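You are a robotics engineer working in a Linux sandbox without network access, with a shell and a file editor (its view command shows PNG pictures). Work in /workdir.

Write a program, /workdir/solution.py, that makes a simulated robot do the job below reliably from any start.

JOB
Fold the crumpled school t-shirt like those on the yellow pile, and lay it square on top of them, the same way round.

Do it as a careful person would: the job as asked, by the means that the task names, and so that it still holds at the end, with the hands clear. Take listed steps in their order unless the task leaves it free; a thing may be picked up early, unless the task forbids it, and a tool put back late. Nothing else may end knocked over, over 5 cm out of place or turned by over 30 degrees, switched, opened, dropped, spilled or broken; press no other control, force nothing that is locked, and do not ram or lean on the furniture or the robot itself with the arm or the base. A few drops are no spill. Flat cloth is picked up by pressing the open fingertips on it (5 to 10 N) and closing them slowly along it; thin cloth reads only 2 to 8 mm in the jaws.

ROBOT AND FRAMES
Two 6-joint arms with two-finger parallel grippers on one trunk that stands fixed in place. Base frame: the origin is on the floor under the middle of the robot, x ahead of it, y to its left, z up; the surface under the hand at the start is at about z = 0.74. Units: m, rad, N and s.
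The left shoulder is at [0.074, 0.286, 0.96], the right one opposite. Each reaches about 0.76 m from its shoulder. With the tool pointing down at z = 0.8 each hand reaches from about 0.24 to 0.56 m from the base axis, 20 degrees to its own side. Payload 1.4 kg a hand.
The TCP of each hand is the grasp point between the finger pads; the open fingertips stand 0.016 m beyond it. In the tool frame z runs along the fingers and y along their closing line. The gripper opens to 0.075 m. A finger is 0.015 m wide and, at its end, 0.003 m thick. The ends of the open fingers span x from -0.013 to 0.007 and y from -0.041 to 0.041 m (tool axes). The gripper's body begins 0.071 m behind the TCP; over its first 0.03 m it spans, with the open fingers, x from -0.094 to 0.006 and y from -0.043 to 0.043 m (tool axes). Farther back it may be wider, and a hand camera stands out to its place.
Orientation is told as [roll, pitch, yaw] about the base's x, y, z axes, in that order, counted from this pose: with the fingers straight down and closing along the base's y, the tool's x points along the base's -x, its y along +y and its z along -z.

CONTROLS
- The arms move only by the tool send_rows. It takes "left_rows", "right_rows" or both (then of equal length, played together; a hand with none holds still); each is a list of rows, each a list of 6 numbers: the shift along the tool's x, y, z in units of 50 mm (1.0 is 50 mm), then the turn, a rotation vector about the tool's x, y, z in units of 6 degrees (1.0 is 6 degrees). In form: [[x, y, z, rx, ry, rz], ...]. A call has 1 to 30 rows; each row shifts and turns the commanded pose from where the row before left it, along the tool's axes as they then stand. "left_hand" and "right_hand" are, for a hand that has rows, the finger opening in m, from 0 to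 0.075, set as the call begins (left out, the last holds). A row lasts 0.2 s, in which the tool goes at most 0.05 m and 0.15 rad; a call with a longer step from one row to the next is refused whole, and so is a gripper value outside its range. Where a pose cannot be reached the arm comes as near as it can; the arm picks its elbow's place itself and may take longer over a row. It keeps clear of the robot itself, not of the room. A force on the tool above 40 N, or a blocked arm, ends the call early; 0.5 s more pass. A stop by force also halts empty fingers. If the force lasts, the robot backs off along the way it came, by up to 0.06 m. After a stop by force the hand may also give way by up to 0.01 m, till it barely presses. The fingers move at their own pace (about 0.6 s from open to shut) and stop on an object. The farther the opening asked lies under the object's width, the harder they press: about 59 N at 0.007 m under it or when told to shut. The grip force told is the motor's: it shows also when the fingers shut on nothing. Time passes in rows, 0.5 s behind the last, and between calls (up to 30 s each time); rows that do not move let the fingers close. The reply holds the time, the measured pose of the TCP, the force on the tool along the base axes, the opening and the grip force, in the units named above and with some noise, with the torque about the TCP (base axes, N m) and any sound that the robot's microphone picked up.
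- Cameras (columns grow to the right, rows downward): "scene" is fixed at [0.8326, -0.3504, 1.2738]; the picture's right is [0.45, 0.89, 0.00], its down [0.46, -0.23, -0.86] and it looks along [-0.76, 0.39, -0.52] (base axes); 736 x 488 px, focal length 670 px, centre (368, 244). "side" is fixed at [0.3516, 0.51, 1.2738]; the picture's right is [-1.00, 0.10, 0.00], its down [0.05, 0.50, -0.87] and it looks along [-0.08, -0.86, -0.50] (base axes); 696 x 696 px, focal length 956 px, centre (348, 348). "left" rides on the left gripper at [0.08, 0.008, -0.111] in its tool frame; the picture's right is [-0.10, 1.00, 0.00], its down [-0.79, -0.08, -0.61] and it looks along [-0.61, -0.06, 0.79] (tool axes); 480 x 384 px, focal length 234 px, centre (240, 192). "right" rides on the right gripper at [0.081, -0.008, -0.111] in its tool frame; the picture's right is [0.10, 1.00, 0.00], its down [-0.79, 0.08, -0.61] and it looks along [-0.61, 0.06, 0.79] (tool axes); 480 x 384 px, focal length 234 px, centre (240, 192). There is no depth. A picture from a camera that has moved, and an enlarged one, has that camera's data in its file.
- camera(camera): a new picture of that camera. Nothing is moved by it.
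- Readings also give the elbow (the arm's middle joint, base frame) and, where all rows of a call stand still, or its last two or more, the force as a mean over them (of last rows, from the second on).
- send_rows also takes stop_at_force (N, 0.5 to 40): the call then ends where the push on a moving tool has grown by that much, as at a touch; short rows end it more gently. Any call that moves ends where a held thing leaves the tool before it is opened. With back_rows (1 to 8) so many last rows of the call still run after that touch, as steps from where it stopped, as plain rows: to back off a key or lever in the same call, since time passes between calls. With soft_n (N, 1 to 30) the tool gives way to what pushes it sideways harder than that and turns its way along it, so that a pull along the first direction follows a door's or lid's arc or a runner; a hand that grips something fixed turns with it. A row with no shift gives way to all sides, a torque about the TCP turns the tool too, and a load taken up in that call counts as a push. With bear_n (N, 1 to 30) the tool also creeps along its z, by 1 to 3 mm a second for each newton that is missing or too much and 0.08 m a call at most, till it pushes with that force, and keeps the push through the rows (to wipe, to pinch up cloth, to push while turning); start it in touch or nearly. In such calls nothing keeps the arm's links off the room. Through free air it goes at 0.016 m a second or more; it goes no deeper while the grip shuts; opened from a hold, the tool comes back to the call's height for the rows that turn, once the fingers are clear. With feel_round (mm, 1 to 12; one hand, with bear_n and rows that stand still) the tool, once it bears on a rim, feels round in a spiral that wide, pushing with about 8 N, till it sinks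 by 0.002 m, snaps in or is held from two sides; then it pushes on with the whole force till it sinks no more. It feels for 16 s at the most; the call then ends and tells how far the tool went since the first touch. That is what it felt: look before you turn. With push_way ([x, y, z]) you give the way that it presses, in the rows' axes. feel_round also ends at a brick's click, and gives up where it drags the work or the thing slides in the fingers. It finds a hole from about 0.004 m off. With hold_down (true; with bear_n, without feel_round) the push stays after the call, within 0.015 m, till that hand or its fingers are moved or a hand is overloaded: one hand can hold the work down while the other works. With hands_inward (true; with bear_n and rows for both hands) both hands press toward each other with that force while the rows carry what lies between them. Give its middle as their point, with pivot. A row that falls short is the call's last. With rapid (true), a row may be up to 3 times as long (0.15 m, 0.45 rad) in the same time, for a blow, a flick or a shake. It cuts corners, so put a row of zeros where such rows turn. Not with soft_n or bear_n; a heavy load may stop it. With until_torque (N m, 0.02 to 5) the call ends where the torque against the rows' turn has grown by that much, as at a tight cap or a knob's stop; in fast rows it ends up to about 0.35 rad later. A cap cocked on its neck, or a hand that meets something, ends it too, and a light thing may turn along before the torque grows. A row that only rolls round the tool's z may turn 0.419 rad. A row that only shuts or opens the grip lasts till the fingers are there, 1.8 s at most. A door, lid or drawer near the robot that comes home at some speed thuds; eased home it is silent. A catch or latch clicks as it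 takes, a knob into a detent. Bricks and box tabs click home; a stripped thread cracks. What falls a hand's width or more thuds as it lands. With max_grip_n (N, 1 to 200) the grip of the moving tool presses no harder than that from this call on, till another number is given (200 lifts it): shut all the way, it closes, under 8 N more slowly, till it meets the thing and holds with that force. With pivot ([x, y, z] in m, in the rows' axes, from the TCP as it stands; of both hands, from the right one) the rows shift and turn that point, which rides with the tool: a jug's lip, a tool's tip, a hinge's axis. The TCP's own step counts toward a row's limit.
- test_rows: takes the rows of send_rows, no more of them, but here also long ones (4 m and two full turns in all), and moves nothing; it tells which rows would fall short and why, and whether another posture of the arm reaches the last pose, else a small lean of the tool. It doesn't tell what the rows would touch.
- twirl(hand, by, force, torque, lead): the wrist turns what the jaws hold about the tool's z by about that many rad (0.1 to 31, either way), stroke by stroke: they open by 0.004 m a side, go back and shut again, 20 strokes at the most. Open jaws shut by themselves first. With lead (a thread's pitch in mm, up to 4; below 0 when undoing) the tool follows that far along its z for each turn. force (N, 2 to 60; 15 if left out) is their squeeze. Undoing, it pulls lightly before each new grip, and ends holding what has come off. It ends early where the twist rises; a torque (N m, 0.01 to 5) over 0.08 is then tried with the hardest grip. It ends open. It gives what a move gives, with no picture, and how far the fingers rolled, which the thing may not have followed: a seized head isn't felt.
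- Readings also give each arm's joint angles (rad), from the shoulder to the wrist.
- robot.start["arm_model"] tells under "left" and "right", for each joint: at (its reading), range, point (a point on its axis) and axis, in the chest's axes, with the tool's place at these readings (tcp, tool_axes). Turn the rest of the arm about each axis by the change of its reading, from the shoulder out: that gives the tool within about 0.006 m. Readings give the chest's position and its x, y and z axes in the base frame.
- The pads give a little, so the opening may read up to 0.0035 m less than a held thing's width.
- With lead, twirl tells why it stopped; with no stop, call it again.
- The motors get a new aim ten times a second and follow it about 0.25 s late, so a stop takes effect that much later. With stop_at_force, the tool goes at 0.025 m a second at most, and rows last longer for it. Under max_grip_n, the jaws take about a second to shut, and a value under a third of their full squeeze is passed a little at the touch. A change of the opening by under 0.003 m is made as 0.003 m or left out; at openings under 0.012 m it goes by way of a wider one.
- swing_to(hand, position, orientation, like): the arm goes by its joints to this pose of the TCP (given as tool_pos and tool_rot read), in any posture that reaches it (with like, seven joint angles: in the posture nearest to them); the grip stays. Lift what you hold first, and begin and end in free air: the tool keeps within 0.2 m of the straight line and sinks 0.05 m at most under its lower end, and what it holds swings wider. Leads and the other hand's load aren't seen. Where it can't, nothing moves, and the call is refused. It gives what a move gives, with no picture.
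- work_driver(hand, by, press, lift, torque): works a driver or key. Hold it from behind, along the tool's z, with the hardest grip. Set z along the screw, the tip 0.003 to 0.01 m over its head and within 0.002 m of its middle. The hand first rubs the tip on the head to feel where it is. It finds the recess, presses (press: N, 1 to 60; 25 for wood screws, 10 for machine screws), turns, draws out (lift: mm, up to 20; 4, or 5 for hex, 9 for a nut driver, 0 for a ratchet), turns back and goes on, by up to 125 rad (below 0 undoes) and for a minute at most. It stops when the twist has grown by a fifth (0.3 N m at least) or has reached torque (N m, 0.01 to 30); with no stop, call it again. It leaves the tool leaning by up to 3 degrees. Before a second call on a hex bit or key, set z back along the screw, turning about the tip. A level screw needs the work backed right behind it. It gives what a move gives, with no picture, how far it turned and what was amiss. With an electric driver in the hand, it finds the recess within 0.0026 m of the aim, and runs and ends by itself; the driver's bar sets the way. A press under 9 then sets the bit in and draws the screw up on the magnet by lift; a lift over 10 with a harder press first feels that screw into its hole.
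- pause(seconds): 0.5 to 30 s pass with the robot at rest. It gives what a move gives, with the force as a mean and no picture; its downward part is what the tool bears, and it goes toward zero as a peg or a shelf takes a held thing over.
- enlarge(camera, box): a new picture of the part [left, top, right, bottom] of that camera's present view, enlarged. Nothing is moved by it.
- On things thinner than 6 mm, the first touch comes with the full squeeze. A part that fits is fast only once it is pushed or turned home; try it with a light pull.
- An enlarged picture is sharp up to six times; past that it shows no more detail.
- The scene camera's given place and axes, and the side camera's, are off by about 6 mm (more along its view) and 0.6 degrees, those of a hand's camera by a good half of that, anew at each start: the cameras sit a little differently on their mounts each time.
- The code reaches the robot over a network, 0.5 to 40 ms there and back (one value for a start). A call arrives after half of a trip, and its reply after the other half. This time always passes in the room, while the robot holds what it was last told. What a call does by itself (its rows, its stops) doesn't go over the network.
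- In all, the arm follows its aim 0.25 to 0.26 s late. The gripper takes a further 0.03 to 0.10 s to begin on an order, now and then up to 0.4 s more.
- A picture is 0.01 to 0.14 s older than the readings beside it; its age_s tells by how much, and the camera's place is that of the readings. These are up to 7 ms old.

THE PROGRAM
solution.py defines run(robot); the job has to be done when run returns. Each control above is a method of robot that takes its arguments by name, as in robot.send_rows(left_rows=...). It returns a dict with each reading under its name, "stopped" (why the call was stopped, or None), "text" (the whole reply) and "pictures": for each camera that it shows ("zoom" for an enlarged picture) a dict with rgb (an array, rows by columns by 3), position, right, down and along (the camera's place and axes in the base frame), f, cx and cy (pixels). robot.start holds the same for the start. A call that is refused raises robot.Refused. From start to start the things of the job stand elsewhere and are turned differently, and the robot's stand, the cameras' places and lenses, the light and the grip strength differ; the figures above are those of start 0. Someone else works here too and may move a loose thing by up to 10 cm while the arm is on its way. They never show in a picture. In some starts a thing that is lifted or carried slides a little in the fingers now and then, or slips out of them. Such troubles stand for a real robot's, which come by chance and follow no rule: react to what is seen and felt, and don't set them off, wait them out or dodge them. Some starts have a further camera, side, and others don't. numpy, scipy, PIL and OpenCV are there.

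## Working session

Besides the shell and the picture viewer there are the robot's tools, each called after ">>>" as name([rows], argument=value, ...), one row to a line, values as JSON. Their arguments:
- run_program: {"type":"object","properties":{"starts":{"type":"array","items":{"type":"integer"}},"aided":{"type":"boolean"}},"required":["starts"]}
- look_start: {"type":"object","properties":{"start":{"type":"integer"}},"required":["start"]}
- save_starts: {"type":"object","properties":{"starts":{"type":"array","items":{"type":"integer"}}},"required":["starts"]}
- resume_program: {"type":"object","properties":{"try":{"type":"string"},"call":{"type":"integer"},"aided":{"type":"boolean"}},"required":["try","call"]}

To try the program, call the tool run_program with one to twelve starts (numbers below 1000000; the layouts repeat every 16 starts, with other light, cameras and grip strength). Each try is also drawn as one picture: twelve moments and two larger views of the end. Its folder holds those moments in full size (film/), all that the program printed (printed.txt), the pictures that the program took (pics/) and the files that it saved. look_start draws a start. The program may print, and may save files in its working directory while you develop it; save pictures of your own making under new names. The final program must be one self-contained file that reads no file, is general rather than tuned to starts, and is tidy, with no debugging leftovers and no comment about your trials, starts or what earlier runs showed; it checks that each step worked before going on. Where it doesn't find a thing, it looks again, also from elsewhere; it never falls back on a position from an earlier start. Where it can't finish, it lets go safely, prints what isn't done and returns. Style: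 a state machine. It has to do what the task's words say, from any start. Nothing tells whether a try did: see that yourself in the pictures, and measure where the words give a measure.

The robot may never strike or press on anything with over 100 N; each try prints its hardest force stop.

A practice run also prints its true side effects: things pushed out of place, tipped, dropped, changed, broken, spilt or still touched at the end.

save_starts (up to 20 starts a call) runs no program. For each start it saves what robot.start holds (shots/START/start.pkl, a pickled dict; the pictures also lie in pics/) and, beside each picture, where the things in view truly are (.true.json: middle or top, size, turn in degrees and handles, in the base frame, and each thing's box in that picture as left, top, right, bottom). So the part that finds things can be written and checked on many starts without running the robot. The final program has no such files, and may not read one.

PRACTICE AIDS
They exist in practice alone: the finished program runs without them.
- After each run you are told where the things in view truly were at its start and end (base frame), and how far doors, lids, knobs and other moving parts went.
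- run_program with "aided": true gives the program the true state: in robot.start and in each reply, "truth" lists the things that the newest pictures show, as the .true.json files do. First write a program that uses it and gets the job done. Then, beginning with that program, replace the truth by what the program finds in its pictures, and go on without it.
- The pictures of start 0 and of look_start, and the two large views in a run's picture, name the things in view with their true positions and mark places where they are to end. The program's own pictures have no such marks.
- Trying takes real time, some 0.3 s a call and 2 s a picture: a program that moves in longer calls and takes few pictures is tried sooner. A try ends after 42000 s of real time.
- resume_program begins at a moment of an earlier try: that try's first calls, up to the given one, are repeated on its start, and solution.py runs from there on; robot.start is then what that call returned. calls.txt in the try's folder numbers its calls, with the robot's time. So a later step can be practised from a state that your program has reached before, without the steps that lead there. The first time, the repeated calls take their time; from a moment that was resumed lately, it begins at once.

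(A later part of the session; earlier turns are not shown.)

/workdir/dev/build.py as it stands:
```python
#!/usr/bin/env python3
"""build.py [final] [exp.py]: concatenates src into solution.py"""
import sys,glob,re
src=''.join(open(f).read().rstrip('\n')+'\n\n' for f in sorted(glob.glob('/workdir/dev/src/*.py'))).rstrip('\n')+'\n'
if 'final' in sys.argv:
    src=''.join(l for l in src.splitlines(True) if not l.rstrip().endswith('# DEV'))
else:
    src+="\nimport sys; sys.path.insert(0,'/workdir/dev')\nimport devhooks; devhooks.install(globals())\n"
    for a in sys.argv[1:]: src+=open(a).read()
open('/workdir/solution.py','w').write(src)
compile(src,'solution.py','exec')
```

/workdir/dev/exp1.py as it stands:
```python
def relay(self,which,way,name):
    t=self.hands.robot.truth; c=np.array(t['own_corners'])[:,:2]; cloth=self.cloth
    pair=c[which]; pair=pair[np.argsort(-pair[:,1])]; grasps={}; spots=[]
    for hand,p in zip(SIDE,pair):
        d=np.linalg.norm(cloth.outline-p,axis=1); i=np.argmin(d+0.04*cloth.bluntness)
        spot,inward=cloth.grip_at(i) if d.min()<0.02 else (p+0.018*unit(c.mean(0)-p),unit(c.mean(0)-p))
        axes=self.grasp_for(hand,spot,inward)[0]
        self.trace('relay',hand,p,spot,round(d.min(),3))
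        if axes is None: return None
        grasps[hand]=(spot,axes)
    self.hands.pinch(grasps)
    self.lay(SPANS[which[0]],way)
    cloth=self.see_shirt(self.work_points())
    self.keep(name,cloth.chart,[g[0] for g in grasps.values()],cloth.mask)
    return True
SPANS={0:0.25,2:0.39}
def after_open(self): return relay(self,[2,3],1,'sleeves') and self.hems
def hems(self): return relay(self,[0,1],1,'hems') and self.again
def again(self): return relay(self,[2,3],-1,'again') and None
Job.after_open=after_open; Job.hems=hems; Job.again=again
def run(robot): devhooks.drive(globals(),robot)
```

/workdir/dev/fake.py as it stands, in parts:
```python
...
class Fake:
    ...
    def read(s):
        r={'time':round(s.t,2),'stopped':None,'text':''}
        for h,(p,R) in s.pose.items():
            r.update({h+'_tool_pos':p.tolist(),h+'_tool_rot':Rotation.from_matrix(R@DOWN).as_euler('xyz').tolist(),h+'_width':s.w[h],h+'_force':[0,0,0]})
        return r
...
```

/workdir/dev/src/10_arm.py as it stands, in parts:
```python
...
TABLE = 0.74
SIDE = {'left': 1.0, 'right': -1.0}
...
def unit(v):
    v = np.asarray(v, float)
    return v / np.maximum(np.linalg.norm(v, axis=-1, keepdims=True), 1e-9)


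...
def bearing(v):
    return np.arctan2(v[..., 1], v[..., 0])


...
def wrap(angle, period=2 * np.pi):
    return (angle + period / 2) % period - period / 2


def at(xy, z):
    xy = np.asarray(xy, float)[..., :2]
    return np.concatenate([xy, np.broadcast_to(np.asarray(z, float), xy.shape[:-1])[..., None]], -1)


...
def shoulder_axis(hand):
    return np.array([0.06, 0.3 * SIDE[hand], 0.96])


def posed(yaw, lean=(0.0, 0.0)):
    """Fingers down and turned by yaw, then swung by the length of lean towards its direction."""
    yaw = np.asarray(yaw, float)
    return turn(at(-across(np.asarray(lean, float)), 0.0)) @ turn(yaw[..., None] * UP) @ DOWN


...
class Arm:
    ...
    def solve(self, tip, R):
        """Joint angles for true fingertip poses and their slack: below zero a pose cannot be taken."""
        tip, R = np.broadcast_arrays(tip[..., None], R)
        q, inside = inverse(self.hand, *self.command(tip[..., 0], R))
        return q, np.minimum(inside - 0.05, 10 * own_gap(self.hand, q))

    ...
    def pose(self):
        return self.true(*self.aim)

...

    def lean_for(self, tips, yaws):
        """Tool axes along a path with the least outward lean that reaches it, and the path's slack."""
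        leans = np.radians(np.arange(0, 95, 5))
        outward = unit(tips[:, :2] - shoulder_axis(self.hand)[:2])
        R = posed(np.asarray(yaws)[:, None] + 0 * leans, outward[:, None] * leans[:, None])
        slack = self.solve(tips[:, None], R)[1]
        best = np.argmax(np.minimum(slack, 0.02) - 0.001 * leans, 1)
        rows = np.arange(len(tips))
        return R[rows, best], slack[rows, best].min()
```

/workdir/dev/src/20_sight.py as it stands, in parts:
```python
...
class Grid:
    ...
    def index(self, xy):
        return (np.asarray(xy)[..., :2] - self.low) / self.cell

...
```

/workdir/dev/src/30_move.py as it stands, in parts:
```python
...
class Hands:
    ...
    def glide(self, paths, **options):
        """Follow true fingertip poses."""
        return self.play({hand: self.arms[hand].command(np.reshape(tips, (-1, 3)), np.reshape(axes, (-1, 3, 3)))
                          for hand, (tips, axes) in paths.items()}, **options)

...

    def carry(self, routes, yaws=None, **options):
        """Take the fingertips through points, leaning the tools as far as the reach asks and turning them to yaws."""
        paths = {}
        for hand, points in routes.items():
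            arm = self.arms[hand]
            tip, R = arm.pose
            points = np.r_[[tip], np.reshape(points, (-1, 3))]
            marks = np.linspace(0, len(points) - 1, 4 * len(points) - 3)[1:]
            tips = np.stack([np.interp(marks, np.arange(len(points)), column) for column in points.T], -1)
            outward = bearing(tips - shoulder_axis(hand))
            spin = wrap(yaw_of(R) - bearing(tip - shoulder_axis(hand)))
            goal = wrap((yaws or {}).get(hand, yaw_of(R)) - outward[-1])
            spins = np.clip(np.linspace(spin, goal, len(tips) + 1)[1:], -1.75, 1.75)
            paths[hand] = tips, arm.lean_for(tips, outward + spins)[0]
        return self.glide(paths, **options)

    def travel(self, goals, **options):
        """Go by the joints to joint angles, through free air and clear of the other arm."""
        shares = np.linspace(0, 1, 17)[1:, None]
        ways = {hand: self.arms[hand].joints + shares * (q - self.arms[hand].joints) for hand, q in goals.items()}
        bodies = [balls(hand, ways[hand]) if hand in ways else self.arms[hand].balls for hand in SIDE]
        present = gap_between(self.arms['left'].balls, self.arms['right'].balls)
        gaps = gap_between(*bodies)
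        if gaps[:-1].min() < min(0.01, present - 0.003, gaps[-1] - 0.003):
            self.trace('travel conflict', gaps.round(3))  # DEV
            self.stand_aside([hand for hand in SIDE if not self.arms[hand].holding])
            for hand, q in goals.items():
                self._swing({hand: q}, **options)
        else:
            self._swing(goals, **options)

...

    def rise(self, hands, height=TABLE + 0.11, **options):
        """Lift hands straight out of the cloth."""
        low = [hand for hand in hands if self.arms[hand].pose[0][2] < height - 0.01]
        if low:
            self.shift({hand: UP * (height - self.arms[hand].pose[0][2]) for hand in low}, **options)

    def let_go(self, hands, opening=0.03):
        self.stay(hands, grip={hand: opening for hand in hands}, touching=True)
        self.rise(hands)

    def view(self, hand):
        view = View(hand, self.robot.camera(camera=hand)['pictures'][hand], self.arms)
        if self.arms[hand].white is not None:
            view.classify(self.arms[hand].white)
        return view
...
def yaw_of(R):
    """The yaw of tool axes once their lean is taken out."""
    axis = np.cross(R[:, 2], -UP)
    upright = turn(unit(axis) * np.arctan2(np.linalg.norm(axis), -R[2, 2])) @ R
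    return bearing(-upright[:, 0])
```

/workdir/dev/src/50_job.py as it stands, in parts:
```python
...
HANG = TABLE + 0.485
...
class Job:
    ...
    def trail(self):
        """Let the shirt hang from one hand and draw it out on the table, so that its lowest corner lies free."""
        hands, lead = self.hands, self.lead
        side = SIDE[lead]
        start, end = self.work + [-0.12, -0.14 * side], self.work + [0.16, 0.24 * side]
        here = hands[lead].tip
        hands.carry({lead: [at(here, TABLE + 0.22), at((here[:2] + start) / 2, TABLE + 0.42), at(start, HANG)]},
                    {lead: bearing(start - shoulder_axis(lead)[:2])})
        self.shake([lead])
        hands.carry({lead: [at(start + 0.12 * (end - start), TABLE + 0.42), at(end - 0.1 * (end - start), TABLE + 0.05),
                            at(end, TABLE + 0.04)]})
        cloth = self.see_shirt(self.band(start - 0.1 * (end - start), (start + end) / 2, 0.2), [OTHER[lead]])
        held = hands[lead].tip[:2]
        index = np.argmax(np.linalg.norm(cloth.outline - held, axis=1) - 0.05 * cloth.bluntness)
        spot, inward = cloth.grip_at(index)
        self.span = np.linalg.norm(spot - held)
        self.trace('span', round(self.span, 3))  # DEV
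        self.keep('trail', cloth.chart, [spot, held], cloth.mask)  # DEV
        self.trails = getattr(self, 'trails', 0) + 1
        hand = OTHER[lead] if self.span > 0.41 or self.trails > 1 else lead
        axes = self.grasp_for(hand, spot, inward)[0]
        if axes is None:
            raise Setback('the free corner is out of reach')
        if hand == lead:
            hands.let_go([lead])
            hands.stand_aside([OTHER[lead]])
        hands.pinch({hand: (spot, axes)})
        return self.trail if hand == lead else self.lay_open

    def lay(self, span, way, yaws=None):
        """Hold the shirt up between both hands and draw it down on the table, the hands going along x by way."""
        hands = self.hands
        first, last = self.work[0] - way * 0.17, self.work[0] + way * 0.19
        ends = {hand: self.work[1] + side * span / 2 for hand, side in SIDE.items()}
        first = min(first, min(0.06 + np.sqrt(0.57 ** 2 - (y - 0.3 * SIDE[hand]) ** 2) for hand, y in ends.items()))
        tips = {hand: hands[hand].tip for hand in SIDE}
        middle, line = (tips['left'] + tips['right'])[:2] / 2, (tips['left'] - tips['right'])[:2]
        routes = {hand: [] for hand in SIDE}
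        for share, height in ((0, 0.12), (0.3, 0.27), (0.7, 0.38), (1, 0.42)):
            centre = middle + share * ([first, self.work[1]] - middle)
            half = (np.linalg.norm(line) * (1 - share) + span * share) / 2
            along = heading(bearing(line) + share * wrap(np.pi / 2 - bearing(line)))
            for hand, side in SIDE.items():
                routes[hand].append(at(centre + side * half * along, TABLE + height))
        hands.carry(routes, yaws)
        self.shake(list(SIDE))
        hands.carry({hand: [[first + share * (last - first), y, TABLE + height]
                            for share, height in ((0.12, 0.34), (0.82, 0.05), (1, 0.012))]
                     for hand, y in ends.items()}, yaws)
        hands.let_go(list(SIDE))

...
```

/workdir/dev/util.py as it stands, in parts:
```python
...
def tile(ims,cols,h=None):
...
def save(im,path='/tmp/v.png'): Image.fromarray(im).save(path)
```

```bash
cd /workdir; python - <<'E'
s=open('dev/src/30_move.py').read()
old=s[s.index("    def rise(self"):s.index("    def let_go(")]
s=s.replace(old,'''    def rise(self, hands, height=TABLE + 0.11, **options):
        """Lift hands straight out of the cloth, leaning them only where the reach ends."""
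        paths = {}
        for hand in hands:
            arm = self.arms[hand]
            tip, R = arm.pose
            if tip[2] < height - 0.01:
                tips = np.linspace(tip, at(tip, height), 4)[1:]
                upright = arm.solve(tips, R)[1] > -0.03
                paths[hand] = tips, np.where(upright[:, None, None], R, arm.lean_for(tips, [yaw_of(R)] * 3)[0])
        if paths:
            self.glide(paths, **options)

''')
open('dev/src/30_move.py','w').write(s)
E
python dev/build.py dev/exp1.py; for s in 0 3 4 9 12 13; do echo $s; python dev/fake.py $s | cut -c1-150 | head -12;  grep -E 'SETB|conflict|pile' /tmp/fake_start$s/log.txt | cut -c1-170; done
```

```text
0
robot time 118.19999999999993
[21 11s 8] pile [ 0.355 -0.465] [ 1.    -0.009] 0.78 work [ 0.42  -0.001] 2558
[66 69s 12] travel conflict [ 0.026  0.007 -0.007 -0.017 -0.023 -0.025 -0.025 -0.023 -0.026 -0.028 -0.027 -0.023 -0.017 -0.008  0.004  0.018]
[85 93s 13] travel conflict [ 0.02  -0.    -0.01  -0.011 -0.007 -0.009 -0.009 -0.004  0.009  0.026  0.05   0.081  0.119  0.162  0.164  0.173]
3
BAD 122.3 left [0.232 0.016 0.768] [-1.15  0.58  1.99  0.58  0.    1.13] 0.761 -0.019
BAD 125.4 left [0.232 0.016 0.768] [-1.15  0.58  1.99  0.58  0.    1.13] 0.761 -0.019
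BAD 126.1 left [0.232 0.017 0.801] [-1.15  0.5   1.96  0.69  0.    1.13] 0.793 -0.013
robot time 134.69999999999993
[21 11s 7] pile [ 0.306 -0.716] [ 1.    -0.026] 0.78 work [ 0.42  -0.181] 2361
[57 66s 10] travel conflict [ 0.194  0.157  0.123  0.092  0.064  0.038  0.007 -0.018 -0.033 -0.031 -0.028 -0.024 -0.01   0.007  0.021  0.041]
[65 75s 10] travel conflict [ 0.029  0.013 -0.002 -0.013 -0.02  -0.021 -0.018 -0.023 -0.027 -0.027 -0.022 -0.015 -0.005  0.005  0.016  0.027]
[78 96s 11] travel conflict [ 0.079  0.051  0.025  0.003 -0.014 -0.03  -0.051 -0.059 -0.047 -0.051 -0.045 -0.029 -0.012  0.002  0.02   0.041]
[86 105s 11] travel conflict [ 0.03   0.014 -0.003 -0.01  -0.019 -0.017 -0.025 -0.015  0.009  0.039  0.067  0.094  0.125  0.134  0.145  0.163]
[99 127s 12] travel conflict [ 0.201  0.206  0.189  0.17   0.148  0.124  0.101  0.072  0.043  0.018 -0.001 -0.008  0.     0.006  0.024  0.041]
4
BAD 41.5 right [0.198 0.162 0.768] [ 1.26  1.28  0.63  1.23 -0.    0.25] 0.099 -0.005
BAD 44.2 right [0.198 0.162 0.768] [ 1.26  1.28  0.63  1.23 -0.    0.25] 0.099 -0.005
BAD 75.1 right [0.211 0.237 0.766] [ 1.24  0.96  1.37  0.22  0.3  -0.49] 0.756 -0.007
BAD 75.1 right [0.21  0.238 0.775] [ 1.28  1.01  1.2   0.44  0.18 -0.5 ] 0.578 -0.013
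BAD 75.1 right [0.208 0.24  0.785] [ 1.32  1.09  0.97  0.68  0.06 -0.49] 0.336 -0.015
BAD 75.1 right [0.208 0.241 0.808] [ 1.34  1.16  0.72  0.91 -0.01 -0.48] 0.146 -0.007
ARMS 78.4 -0.003
BAD 79.9 right [0.571 0.245 0.756] [ 0.88  1.76  0.24 -0.08 -0.05 -0.99] -0.035 -0.009
BAD 83.2 right [0.571 0.245 0.756] [ 0.88  1.76  0.24 -0.08 -0.05 -0.99] -0.035 -0.009
robot time 87.09999999999998
[21 11s 7] pile [0.716 0.306] [-0.  1.] 0.78 work [0.39  0.383] 842
9
BAD 103.1 right [0.227 0.074 0.768] [ 1.06  0.83  1.52  0.79 -0.    1.01] 0.747 -0.005
BAD 106.0 right [0.227 0.074 0.768] [ 1.06  0.83  1.52  0.79 -0.    1.01] 0.747 -0.005
robot time 111.09999999999998
[21 11s 7] pile [ 0.306 -0.114] [ 0.999 -0.035] 0.78 work [0.42  0.269] 2305
12
BAD 101.3 right [0.227 0.012 0.768] [0.96 0.63 1.9  0.61 0.   1.26] 0.798 -0.005
BAD 104.4 right [0.227 0.012 0.768] [0.96 0.63 1.9  0.61 0.   1.26] 0.798 -0.005
robot time 109.49999999999993
[21 11s 7] pile [ 0.687 -0.254] [0.719 0.695] 0.78 work [0.42  0.206] 1777
13
BAD 41.1 right [0.232 0.158 0.772] [1.19 0.91 1.34 0.58 0.01 0.25] 0.763 -0.012
BAD 41.1 right [0.23  0.156 0.769] [1.19 0.8  1.59 0.3  0.01 0.25] 0.813 -0.018
BAD 41.1 right [0.228 0.154 0.766] [1.19 0.73 1.8  0.02 0.02 0.26] 0.812 -0.023
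BAD 41.1 right [0.226 0.153 0.763] [ 1.19  0.7   1.98 -0.27  0.02  0.26] 0.77 -0.02
BAD 45.5 right [0.225 0.153 0.767] [ 1.19  0.68  1.98 -0.26  0.02  0.27] 0.767 -0.024
BAD 45.5 right [0.225 0.154 0.774] [1.19 0.71 1.81 0.04 0.01 0.27] 0.807 -0.024
BAD 45.5 right [0.226 0.156 0.782] [1.19 0.77 1.6  0.32 0.01 0.27] 0.805 -0.022
BAD 45.5 right [0.226 0.158 0.789] [1.2  0.87 1.35 0.61 0.01 0.27] 0.774 -0.012
BAD 62.9 right [0.599 0.178 0.759] [ 0.75  1.63  0.24  0.32 -0.02 -0.3 ] -0.119 -0.003
BAD 66.0 right [0.599 0.178 0.759] [ 0.75  1.63  0.24  0.32 -0.02 -0.3 ] -0.119 -0.003
BAD 81.3 right [0.57  0.246 0.771] [ 0.85  1.67  0.24  0.1  -0.03 -0.47] -0.123 -0.009
BAD 81.3 right [0.599 0.246 0.755] [ 0.83  1.73  0.24 -0.05 -0.03 -0.55] -0.254 -0.031
[21 11s 6] pile [0.817 0.306] [0.035 0.999] 0.78 work [0.42  0.383] 898
```

```bash
cd /workdir; python - <<'E'
s=open('dev/src/10_arm.py').read()
old=s[s.index("    def lean_for("):]
s=s.replace(old,'''    def axes_along(self, tips, yaws, firm=0.3):
        """Tool axes for a path: within reach, changing and leaning little, and as near these yaws as firm asks."""
        leans, turns = (np.radians(a.ravel()) for a in np.meshgrid(np.arange(-24, 91, 8), np.arange(-120, 121, 15)))
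        outward = unit(tips[:, :2] - shoulder_axis(self.hand)[:2])
        options = posed(np.asarray(yaws)[:, None] + turns, outward[:, None] * leans[:, None])
        costs = 100 * np.maximum(0.02 - self.solve(tips[:, None], options)[1], 0) + 0.15 * leans ** 2 + firm * turns ** 2
        totals, before, choices = np.zeros(1), self.pose[1][None], []
        for R, cost in zip(options, costs):
            steps = totals[:, None] + 2 * (3 - before.reshape(-1, 9) @ R.reshape(-1, 9).T)
            choices.append(steps.argmin(0))
            totals, before = steps.min(0) + cost, R
        picks = [totals.argmin()]
        for choice in choices[:0:-1]:
            picks.append(choice[picks[-1]])
        return options[np.arange(len(tips)), picks[::-1]]
''')
open('dev/src/10_arm.py','w').write(s)
s=open('dev/src/30_move.py').read()
old=s[s.index("    def carry("):s.index("    def travel(")]
s=s.replace(old,'''    def carry(self, routes, turns=None, firm=0.3, **options):
        """Take the fingertips through points, turning the tools by turns and leaning them as the reach asks."""
        paths = {}
        for hand, points in routes.items():
            tip, R = self.arms[hand].pose
            points = np.r_[[tip], np.reshape(points, (-1, 3))]
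            marks = np.linspace(0, len(points) - 1, 3 * len(points) - 2)[1:]
            tips = np.stack([np.interp(marks, np.arange(len(points)), column) for column in points.T], -1)
            yaws = yaw_of(R) + marks / marks[-1] * (turns or {}).get(hand, 0.0)
            paths[hand] = tips, self.arms[hand].axes_along(tips, yaws, firm)
        return self.glide(paths, **options)

''')
old=s[s.index("    def rise(self"):s.index("    def let_go(")]
s=s.replace(old,'''    def rise(self, hands, height=TABLE + 0.11, **options):
        """Lift hands straight out of the cloth."""
        low = [hand for hand in hands if self.arms[hand].pose[0][2] < height - 0.01]
        if low:
            self.carry({hand: at(self.arms[hand].pose[0], height) for hand in low}, **options)

''')
open('dev/src/30_move.py','w').write(s)
s=open('dev/src/50_job.py').read()
s=s.replace("""at(start, HANG)]},
                    {lead: bearing(start - shoulder_axis(lead)[:2])})""","""at(start, HANG)]},
                    firm=0)""").replace("at(end, TABLE + 0.04)]})","at(end, TABLE + 0.04)]}, firm=0)")
s=s.replace("def lay(self, span, way, yaws=None):","def lay(self, span, way):")
s=s.replace("hands.carry(routes, yaws)","hands.carry(routes, dict.fromkeys(SIDE, wrap(np.pi / 2 - bearing(line))), firm=0.05)")
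s=s.replace("for hand, y in ends.items()}, yaws)","for hand, y in ends.items()}, firm=0.05)")
open('dev/src/50_job.py','w').write(s)
E
python dev/build.py dev/exp1.py; for s in 0 3 4 9 12 13; do echo $s; python dev/fake.py $s | cut -c1-150 | head -8;  grep -E 'SETB|END' /tmp/fake_start$s/log.txt | cut -c1-170; done
```

```text
0
robot time 118.19999999999993
[101 118s 11] END
3
robot time 131.2
[101 131s 10] END
4
BAD 40.9 right [0.198 0.16  0.768] [ 1.27  1.28  0.64  1.22 -0.    0.12] 0.104 -0.005
BAD 44.6 right [0.198 0.16  0.768] [ 1.27  1.28  0.64  1.22 -0.    0.12] 0.104 -0.005
BAD 75.9 right [0.209 0.239 0.776] [1.24 0.97 1.3  0.29 0.16 0.18] 0.709 -0.015
BAD 75.9 right [0.208 0.24  0.78 ] [1.24 0.99 1.24 0.38 0.12 0.31] 0.626 -0.024
BAD 75.9 right [0.207 0.241 0.784] [1.25 1.01 1.16 0.47 0.09 0.43] 0.536 -0.024
BAD 75.9 right [0.207 0.241 0.788] [1.25 1.04 1.07 0.57 0.06 0.56] 0.443 -0.024
BAD 75.9 right [0.206 0.242 0.792] [1.25 1.07 0.98 0.69 0.04 0.69] 0.347 -0.014
BAD 82.9 right [0.571 0.245 0.756] [ 0.89  1.8   0.24 -0.15 -0.06 -1.26] -0.009 -0.005
[74 91s 9] END
9
robot time 109.89999999999995
[88 110s 13] END
12
robot time 119.19999999999993
[93 119s 13] END
13
BAD 77.7 right [0.58  0.245 0.767] [ 0.88  1.81  0.24 -0.19 -0.06 -1.48] -0.031 -0.002
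BAD 77.7 right [0.587 0.245 0.762] [ 0.87  1.82  0.24 -0.24 -0.05 -1.35] -0.081 -0.005
BAD 77.7 right [0.593 0.245 0.758] [ 0.86  1.83  0.24 -0.29 -0.05 -1.21] -0.134 -0.007
BAD 77.7 right [0.6   0.245 0.753] [ 0.85  1.85  0.24 -0.34 -0.06 -1.08] -0.189 -0.023
BAD 82.4 right [0.6   0.245 0.753] [ 0.85  1.85  0.24 -0.34 -0.06 -1.08] -0.189 -0.023
BAD 83.1 right [0.6   0.245 0.77 ] [ 0.85  1.81  0.24 -0.3  -0.05 -0.95] -0.142 -0.018
BAD 83.1 right [0.6   0.245 0.786] [ 0.84  1.77  0.24 -0.27 -0.05 -0.82] -0.102 -0.011
BAD 83.1 right [0.6   0.245 0.815] [ 0.84  1.78  0.24 -0.41 -0.05 -0.83] -0.037 0.0
[74 87s 8] END
```

>>> run_program(starts=[0,1,2,3,4,5,7,8,9,10,12,15], aided=true)

```text
start 0: the program ran to its end; ended at 182 s after 113 calls; force stops 0; side effects: none; picture: runs/009_start0/film.png
truly, at the start (base frame, m): yellow school t-shirt middle [0.441, -0.003, 0.77], its own corners (two of the hem, then the upper outer ends) [[0.405, 0.003, 0.741], [0.405, 0.061, 0.742], [0.392, 0.022, 0.763], [0.475, 0.002, 0.741]], the middle of its top edge [0.464, 0.065, 0.743], 21% lying open; folded school t-shirt middle [0.355, -0.465, 0.771], turned -89.0 degrees; folded school t-shirt middle [0.365, -0.461, 0.75], turned -91.0 degrees
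truly, at the end (base frame, m): yellow school t-shirt middle [0.328, -0.013, 0.747], its own corners (two of the hem, then the upper outer ends) [[0.557, 0.093, 0.75], [0.509, -0.202, 0.747], [0.249, -0.162, 0.75], [0.238, 0.208, 0.749]], the middle of its top edge [0.164, 0.042, 0.742], 79% lying open

start 1: the program ran to its end; ended at 198 s after 128 calls; force stops 1, the hardest at 56 N; side effects: none; picture: runs/009_start1/film.png
truly, at the start (base frame, m): yellow school t-shirt middle [0.442, -0.376, 0.77], its own corners (two of the hem, then the upper outer ends) [[0.41, -0.358, 0.741], [0.43, -0.303, 0.742], [0.405, -0.336, 0.763], [0.475, -0.383, 0.741]], the middle of its top edge [0.487, -0.32, 0.743], 21% lying open; folded school t-shirt middle [0.355, -0.715, 0.771], turned -89.0 degrees; folded school t-shirt middle [0.365, -0.711, 0.75], turned -91.0 degrees
truly, at the end (base frame, m): yellow school t-shirt middle [0.299, -0.083, 0.747], its own corners (two of the hem, then the upper outer ends) [[0.492, 0.058, 0.746], [0.463, -0.244, 0.742], [0.175, -0.262, 0.749], [0.222, 0.162, 0.746]], the middle of its top edge [0.336, -0.071, 0.755], 65% lying open
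setback after_open a move was stopped: stopped in row 13 (left hand): the force on the tool passed its limit at 56 N (the readings are from after the stop); the commanded pose is now the measured one
setback after_open the fingers shut on nothing
setback take_tip the fingers shut on nothing

start 2: the program ran to its end; ended at 331 s after 197 calls; force stops 0; side effects: none; picture: runs/009_start2/film.png
truly, at the start (base frame, m): yellow school t-shirt middle [0.399, -0.026, 0.77], its own corners (two of the hem, then the upper outer ends) [[0.363, -0.026, 0.741], [0.353, 0.032, 0.742], [0.347, -0.009, 0.763], [0.432, -0.014, 0.741]], the middle of its top edge [0.411, 0.046, 0.743], 21% lying open; folded school t-shirt middle [0.305, -0.415, 0.771], turned -89.0 degrees; folded school t-shirt middle [0.315, -0.411, 0.75], turned -91.0 degrees
truly, at the end (base frame, m): yellow school t-shirt middle [0.337, 0.024, 0.748], its own corners (two of the hem, then the upper outer ends) [[0.534, -0.12, 0.744], [0.522, 0.172, 0.761], [0.256, 0.189, 0.755], [0.239, -0.207, 0.748]], the middle of its top edge [0.281, -0.002, 0.742], 71% lying open
setback after_open the fingers shut on nothing
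setback after_open the fingers shut on nothing

start 3: the program ran to its end; ended at 280 s after 164 calls; force stops 0; side effects: none; picture: runs/009_start3/film.png
truly, at the start (base frame, m): yellow school t-shirt middle [0.411, -0.283, 0.77], its own corners (two of the hem, then the upper outer ends) [[0.375, -0.275, 0.741], [0.378, -0.217, 0.742], [0.364, -0.256, 0.763], [0.445, -0.278, 0.741]], the middle of its top edge [0.437, -0.215, 0.743], 21% lying open; folded school t-shirt middle [0.305, -0.715, 0.771], turned -89.0 degrees
truly, at the end (base frame, m): yellow school t-shirt middle [0.316, -0.138, 0.748], its own corners (two of the hem, then the upper outer ends) [[0.535, -0.008, 0.742], [0.496, -0.32, 0.752], [0.234, -0.339, 0.742], [0.219, 0.007, 0.741]], the middle of its top edge [0.254, -0.136, 0.742], 69% lying open
setback take_tip the fingers shut on nothing
setback after_open the fingers shut on nothing

start 4: the program ran to its end; ended at 226 s after 136 calls; force stops 0; side effects: none; picture: runs/009_start4/film.png
truly, at the start (base frame, m): yellow school t-shirt middle [0.343, 0.374, 0.77], its own corners (two of the hem, then the upper outer ends) [[0.332, 0.339, 0.741], [0.274, 0.347, 0.742], [0.312, 0.329, 0.763], [0.343, 0.408, 0.741]], the middle of its top edge [0.279, 0.406, 0.743], 21% lying open
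truly, at the end (base frame, m): yellow school t-shirt middle [0.272, 0.36, 0.752], its own corners (two of the hem, then the upper outer ends) [[0.37, 0.522, 0.743], [0.359, 0.223, 0.751], [0.178, 0.178, 0.741], [0.205, 0.585, 0.746]], the middle of its top edge [0.271, 0.36, 0.753], 45% lying open
setback trail the free corner is out of reach
setback trail the free corner is out of reach

start 5: the program ran to its end; ended at 117 s after 74 calls; force stops 0; side effects: sh tee on the floor; picture: runs/009_start5/film.png
truly, at the start (base frame, m): yellow school t-shirt middle [0.5, -0.33, 0.77], its own corners (two of the hem, then the upper outer ends) [[0.464, -0.323, 0.741], [0.465, -0.264, 0.742], [0.452, -0.303, 0.763], [0.533, -0.325, 0.741]], the middle of its top edge [0.524, -0.262, 0.743], 21% lying open; folded school t-shirt middle [0.405, -0.665, 0.771], turned -89.0 degrees; folded school t-shirt middle [0.415, -0.66, 0.75], turned -91.0 degrees
truly, at the end (base frame, m): yellow school t-shirt middle [0.215, -0.193, 0.029], its own corners (two of the hem, then the upper outer ends) [[0.141, -0.3, 0.014], [0.123, -0.164, 0.05], [0.154, -0.26, 0.001], [0.305, -0.308, 0.002]], the middle of its top edge [0.201, -0.154, 0.012], 25% lying open
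setback after_open the shirt slipped from the fingers
n drive
    state=job.recover(e)
  File "solution.py", line 992, in recover
    self.see_shirt(self.work_points())
    ~~~~~~~~~~~~~~^^^^^^^^^^^^^^^^^^^^
  File "solution.py", line 885, in see_shirt
    raise Setback('the shirt is not where it was')
<run_path>.Setback: the shirt is not where it was

start 7: the program ran to its end; ended at 238 s after 141 calls; force stops 0; side effects: none; picture: runs/009_start7/film.png
truly, at the start (base frame, m): yellow school t-shirt middle [0.448, -0.061, 0.77], its own corners (two of the hem, then the upper outer ends) [[0.414, -0.048, 0.741], [0.426, 0.01, 0.742], [0.406, -0.027, 0.763], [0.482, -0.062, 0.741]], the middle of its top edge [0.485, 0.001, 0.743], 21% lying open; folded school t-shirt middle [0.405, -0.415, 0.771], turned -89.0 degrees; folded school t-shirt middle [0.415, -0.411, 0.75], turned -91.0 degrees
truly, at the end (base frame, m): yellow school t-shirt middle [0.372, -0.006, 0.75], its own corners (two of the hem, then the upper outer ends) [[0.555, -0.17, 0.746], [0.553, 0.149, 0.742], [0.236, 0.215, 0.748], [0.234, -0.204, 0.748]], the middle of its top edge [0.329, 0.0, 0.742], 68% lying open
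setback after_open a move was stopped: stopped in row 7 (left hand): the arm was blocked; the commanded pose is now the measured one

start 8: the program ran to its end; ended at 171 s after 106 calls; force stops 0; side effects: sh tee on the floor; picture: runs/009_start8/film.png
truly, at the start (base frame, m): yellow school t-shirt middle [0.459, 0.008, 0.77], its own corners (two of the hem, then the upper outer ends) [[0.429, 0.029, 0.741], [0.454, 0.082, 0.742], [0.426, 0.052, 0.763], [0.492, -0.001, 0.741]], the middle of its top edge [0.509, 0.06, 0.743], 21% lying open; folded school t-shirt middle [0.405, -0.315, 0.771], turned -89.0 degrees; folded school t-shirt middle [0.415, -0.311, 0.75], turned -91.0 degrees
truly, at the end (base frame, m): yellow school t-shirt middle [0.224, -0.152, 0.029], its own corners (two of the hem, then the upper outer ends) [[0.108, -0.112, 0.052], [0.229, -0.074, 0.055], [0.295, 0.002, 0.001], [0.256, -0.269, 0.004]], the middle of its top edge [0.236, -0.053, 0.008], 23% lying open
setback again the shirt is not where it was
n drive
    state=job.recover(e)
  File "solution.py", line 992, in recover
    self.see_shirt(self.work_points())
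    ~~~~~~~~~~~~~~^^^^^^^^^^^^^^^^^^^^
  File "solution.py", line 885, in see_shirt
    raise Setback('the shirt is not where it was')
<run_path>.Setback: the shirt is not where it was

start 9: the program ran to its end; ended at 178 s after 106 calls; force stops 0; side effects: none; picture: runs/009_start9/film.png
truly, at the start (base frame, m): yellow school t-shirt middle [0.317, 0.301, 0.77], its own corners (two of the hem, then the upper outer ends) [[0.285, 0.318, 0.741], [0.304, 0.374, 0.742], [0.279, 0.34, 0.763], [0.351, 0.296, 0.741]], the middle of its top edge [0.361, 0.359, 0.743], 21% lying open; folded school t-shirt middle [0.305, -0.115, 0.771], turned -89.0 degrees; folded school t-shirt middle [0.315, -0.111, 0.75], turned -91.0 degrees
truly, at the end (base frame, m): yellow school t-shirt middle [0.298, 0.324, 0.75], its own corners (two of the hem, then the upper outer ends) [[0.506, 0.409, 0.742], [0.439, 0.116, 0.752], [0.219, 0.172, 0.75], [0.218, 0.519, 0.75]], the middle of its top edge [0.144, 0.397, 0.742], 68% lying open; folded school t-shirt middle [0.305, -0.115, 0.771], turned -89.0 degrees

start 10: the program ran to its end; ended at 231 s after 140 calls; force stops 0; side effects: none; picture: runs/009_start10/film.png
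truly, at the start (base frame, m): yellow school t-shirt middle [0.418, -0.277, 0.77], its own corners (two of the hem, then the upper outer ends) [[0.388, -0.255, 0.741], [0.414, -0.203, 0.742], [0.385, -0.233, 0.763], [0.451, -0.287, 0.741]], the middle of its top edge [0.469, -0.226, 0.743], 21% lying open; folded school t-shirt middle [0.405, -0.715, 0.771], turned -89.0 degrees; folded school t-shirt middle [0.415, -0.711, 0.75], turned -91.0 degrees
truly, at the end (base frame, m): yellow school t-shirt middle [0.293, 0.104, 0.738], its own corners (two of the hem, then the upper outer ends) [[0.485, -0.067, 0.761], [0.496, 0.189, 0.76], [0.232, 0.215, 0.744], [0.199, -0.059, 0.675]], the middle of its top edge [0.212, 0.137, 0.675], 62% lying open
setback after_open a move was stopped: stopped in row 1 (left hand): the arm was blocked (arm near the other arm); the commanded pose is now the measured one

start 12: the program ran to its end; ended at 191 s after 110 calls; force stops 0; side effects: none; picture: runs/009_start12/film.png
truly, at the start (base frame, m): yellow school t-shirt middle [0.502, 0.113, 0.77], its own corners (two of the hem, then the upper outer ends) [[0.465, 0.109, 0.742], [0.449, 0.165, 0.742], [0.448, 0.124, 0.763], [0.533, 0.128, 0.741]], the middle of its top edge [0.505, 0.185, 0.743], 21% lying open
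truly, at the end (base frame, m): yellow school t-shirt middle [0.36, 0.188, 0.752], its own corners (two of the hem, then the upper outer ends) [[0.5, 0.342, 0.742], [0.515, 0.03, 0.751], [0.223, -0.024, 0.755], [0.226, 0.399, 0.749]], the middle of its top edge [0.324, 0.178, 0.743], 61% lying open

start 15: the program ran to its end; ended at 174 s after 111 calls; force stops 0; side effects: none; picture: runs/009_start15/film.png
truly, at the start (base frame, m): yellow school t-shirt middle [0.419, -0.011, 0.77], its own corners (two of the hem, then the upper outer ends) [[0.392, 0.014, 0.741], [0.424, 0.063, 0.742], [0.392, 0.036, 0.763], [0.45, -0.025, 0.741]], the middle of its top edge [0.475, 0.034, 0.743], 21% lying open; folded school t-shirt middle [0.305, -0.415, 0.771], turned -89.0 degrees; folded school t-shirt middle [0.315, -0.411, 0.75], turned -91.0 degrees
truly, at the end (base frame, m): yellow school t-shirt middle [0.325, 0.015, 0.748], its own corners (two of the hem, then the upper outer ends) [[0.524, -0.12, 0.745], [0.492, 0.173, 0.76], [0.239, 0.185, 0.758], [0.23, -0.214, 0.757]], the middle of its top edge [0.316, -0.015, 0.742], 67% lying open
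```

```bash
cd /workdir; cat > dev/maps.py <<'E'
#!/usr/bin/env python3
"""maps.py RUN COLS H name-patterns [s=1,2,3]"""
import sys,glob,os,re; sys.path.insert(0,'/workdir/dev')
from util import *
a=[x for x in sys.argv[4:] if not x.startswith('s=')]; ss=[x[2:].split(',') for x in sys.argv[4:] if x.startswith('s=')]
ims=[]
for run in sorted(glob.glob('/workdir/runs/'+sys.argv[1]+'*'),key=lambda r:(r.split('/')[-1][:3],int(re.findall(r'\d+',r.split('start')[-1])[0]))):
    if ss and run.split('start')[-1] not in ss[0]: continue
    for f in sorted(glob.glob(run+'/m*.png')):
        if any(re.search(p,os.path.basename(f)) for p in a): ims.append(np.array(Image.open(f).convert('RGB')))
save(tile(ims,int(sys.argv[2]),int(sys.argv[3]))); print(len(ims))
E
python dev/maps.py 009 6 260 trail; for s in 0 2; do tail -1 runs/009_start$s/log.txt; done
```

```text
32
[113 182s 4380] END
[197 331s 6681] END
```

View /tmp/v.png

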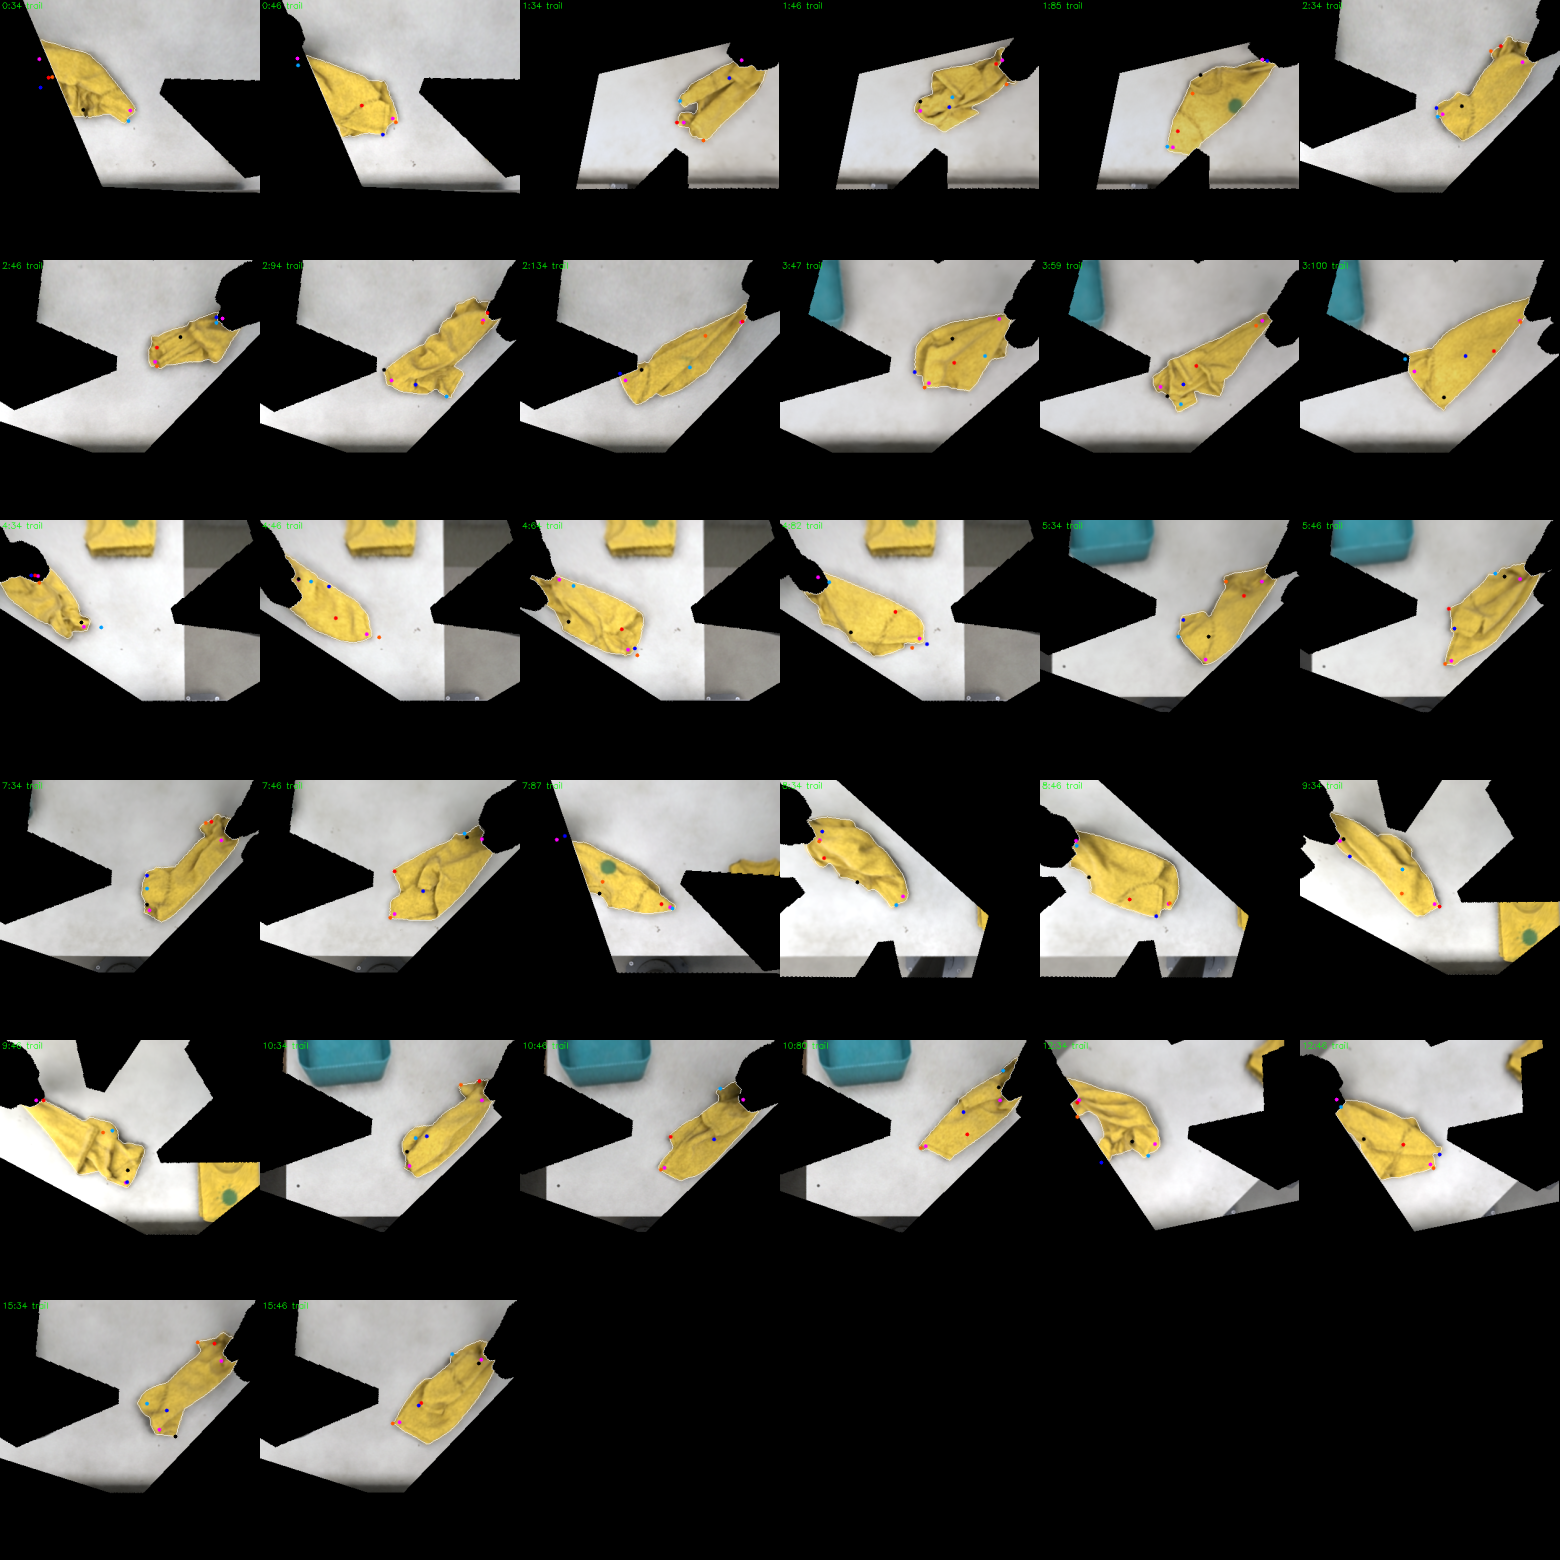

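```bash
cd /workdir; python dev/maps.py 009 6 280 diag sleeves hems again s=0,1,2,3,4,5,7
```

```text
27
```

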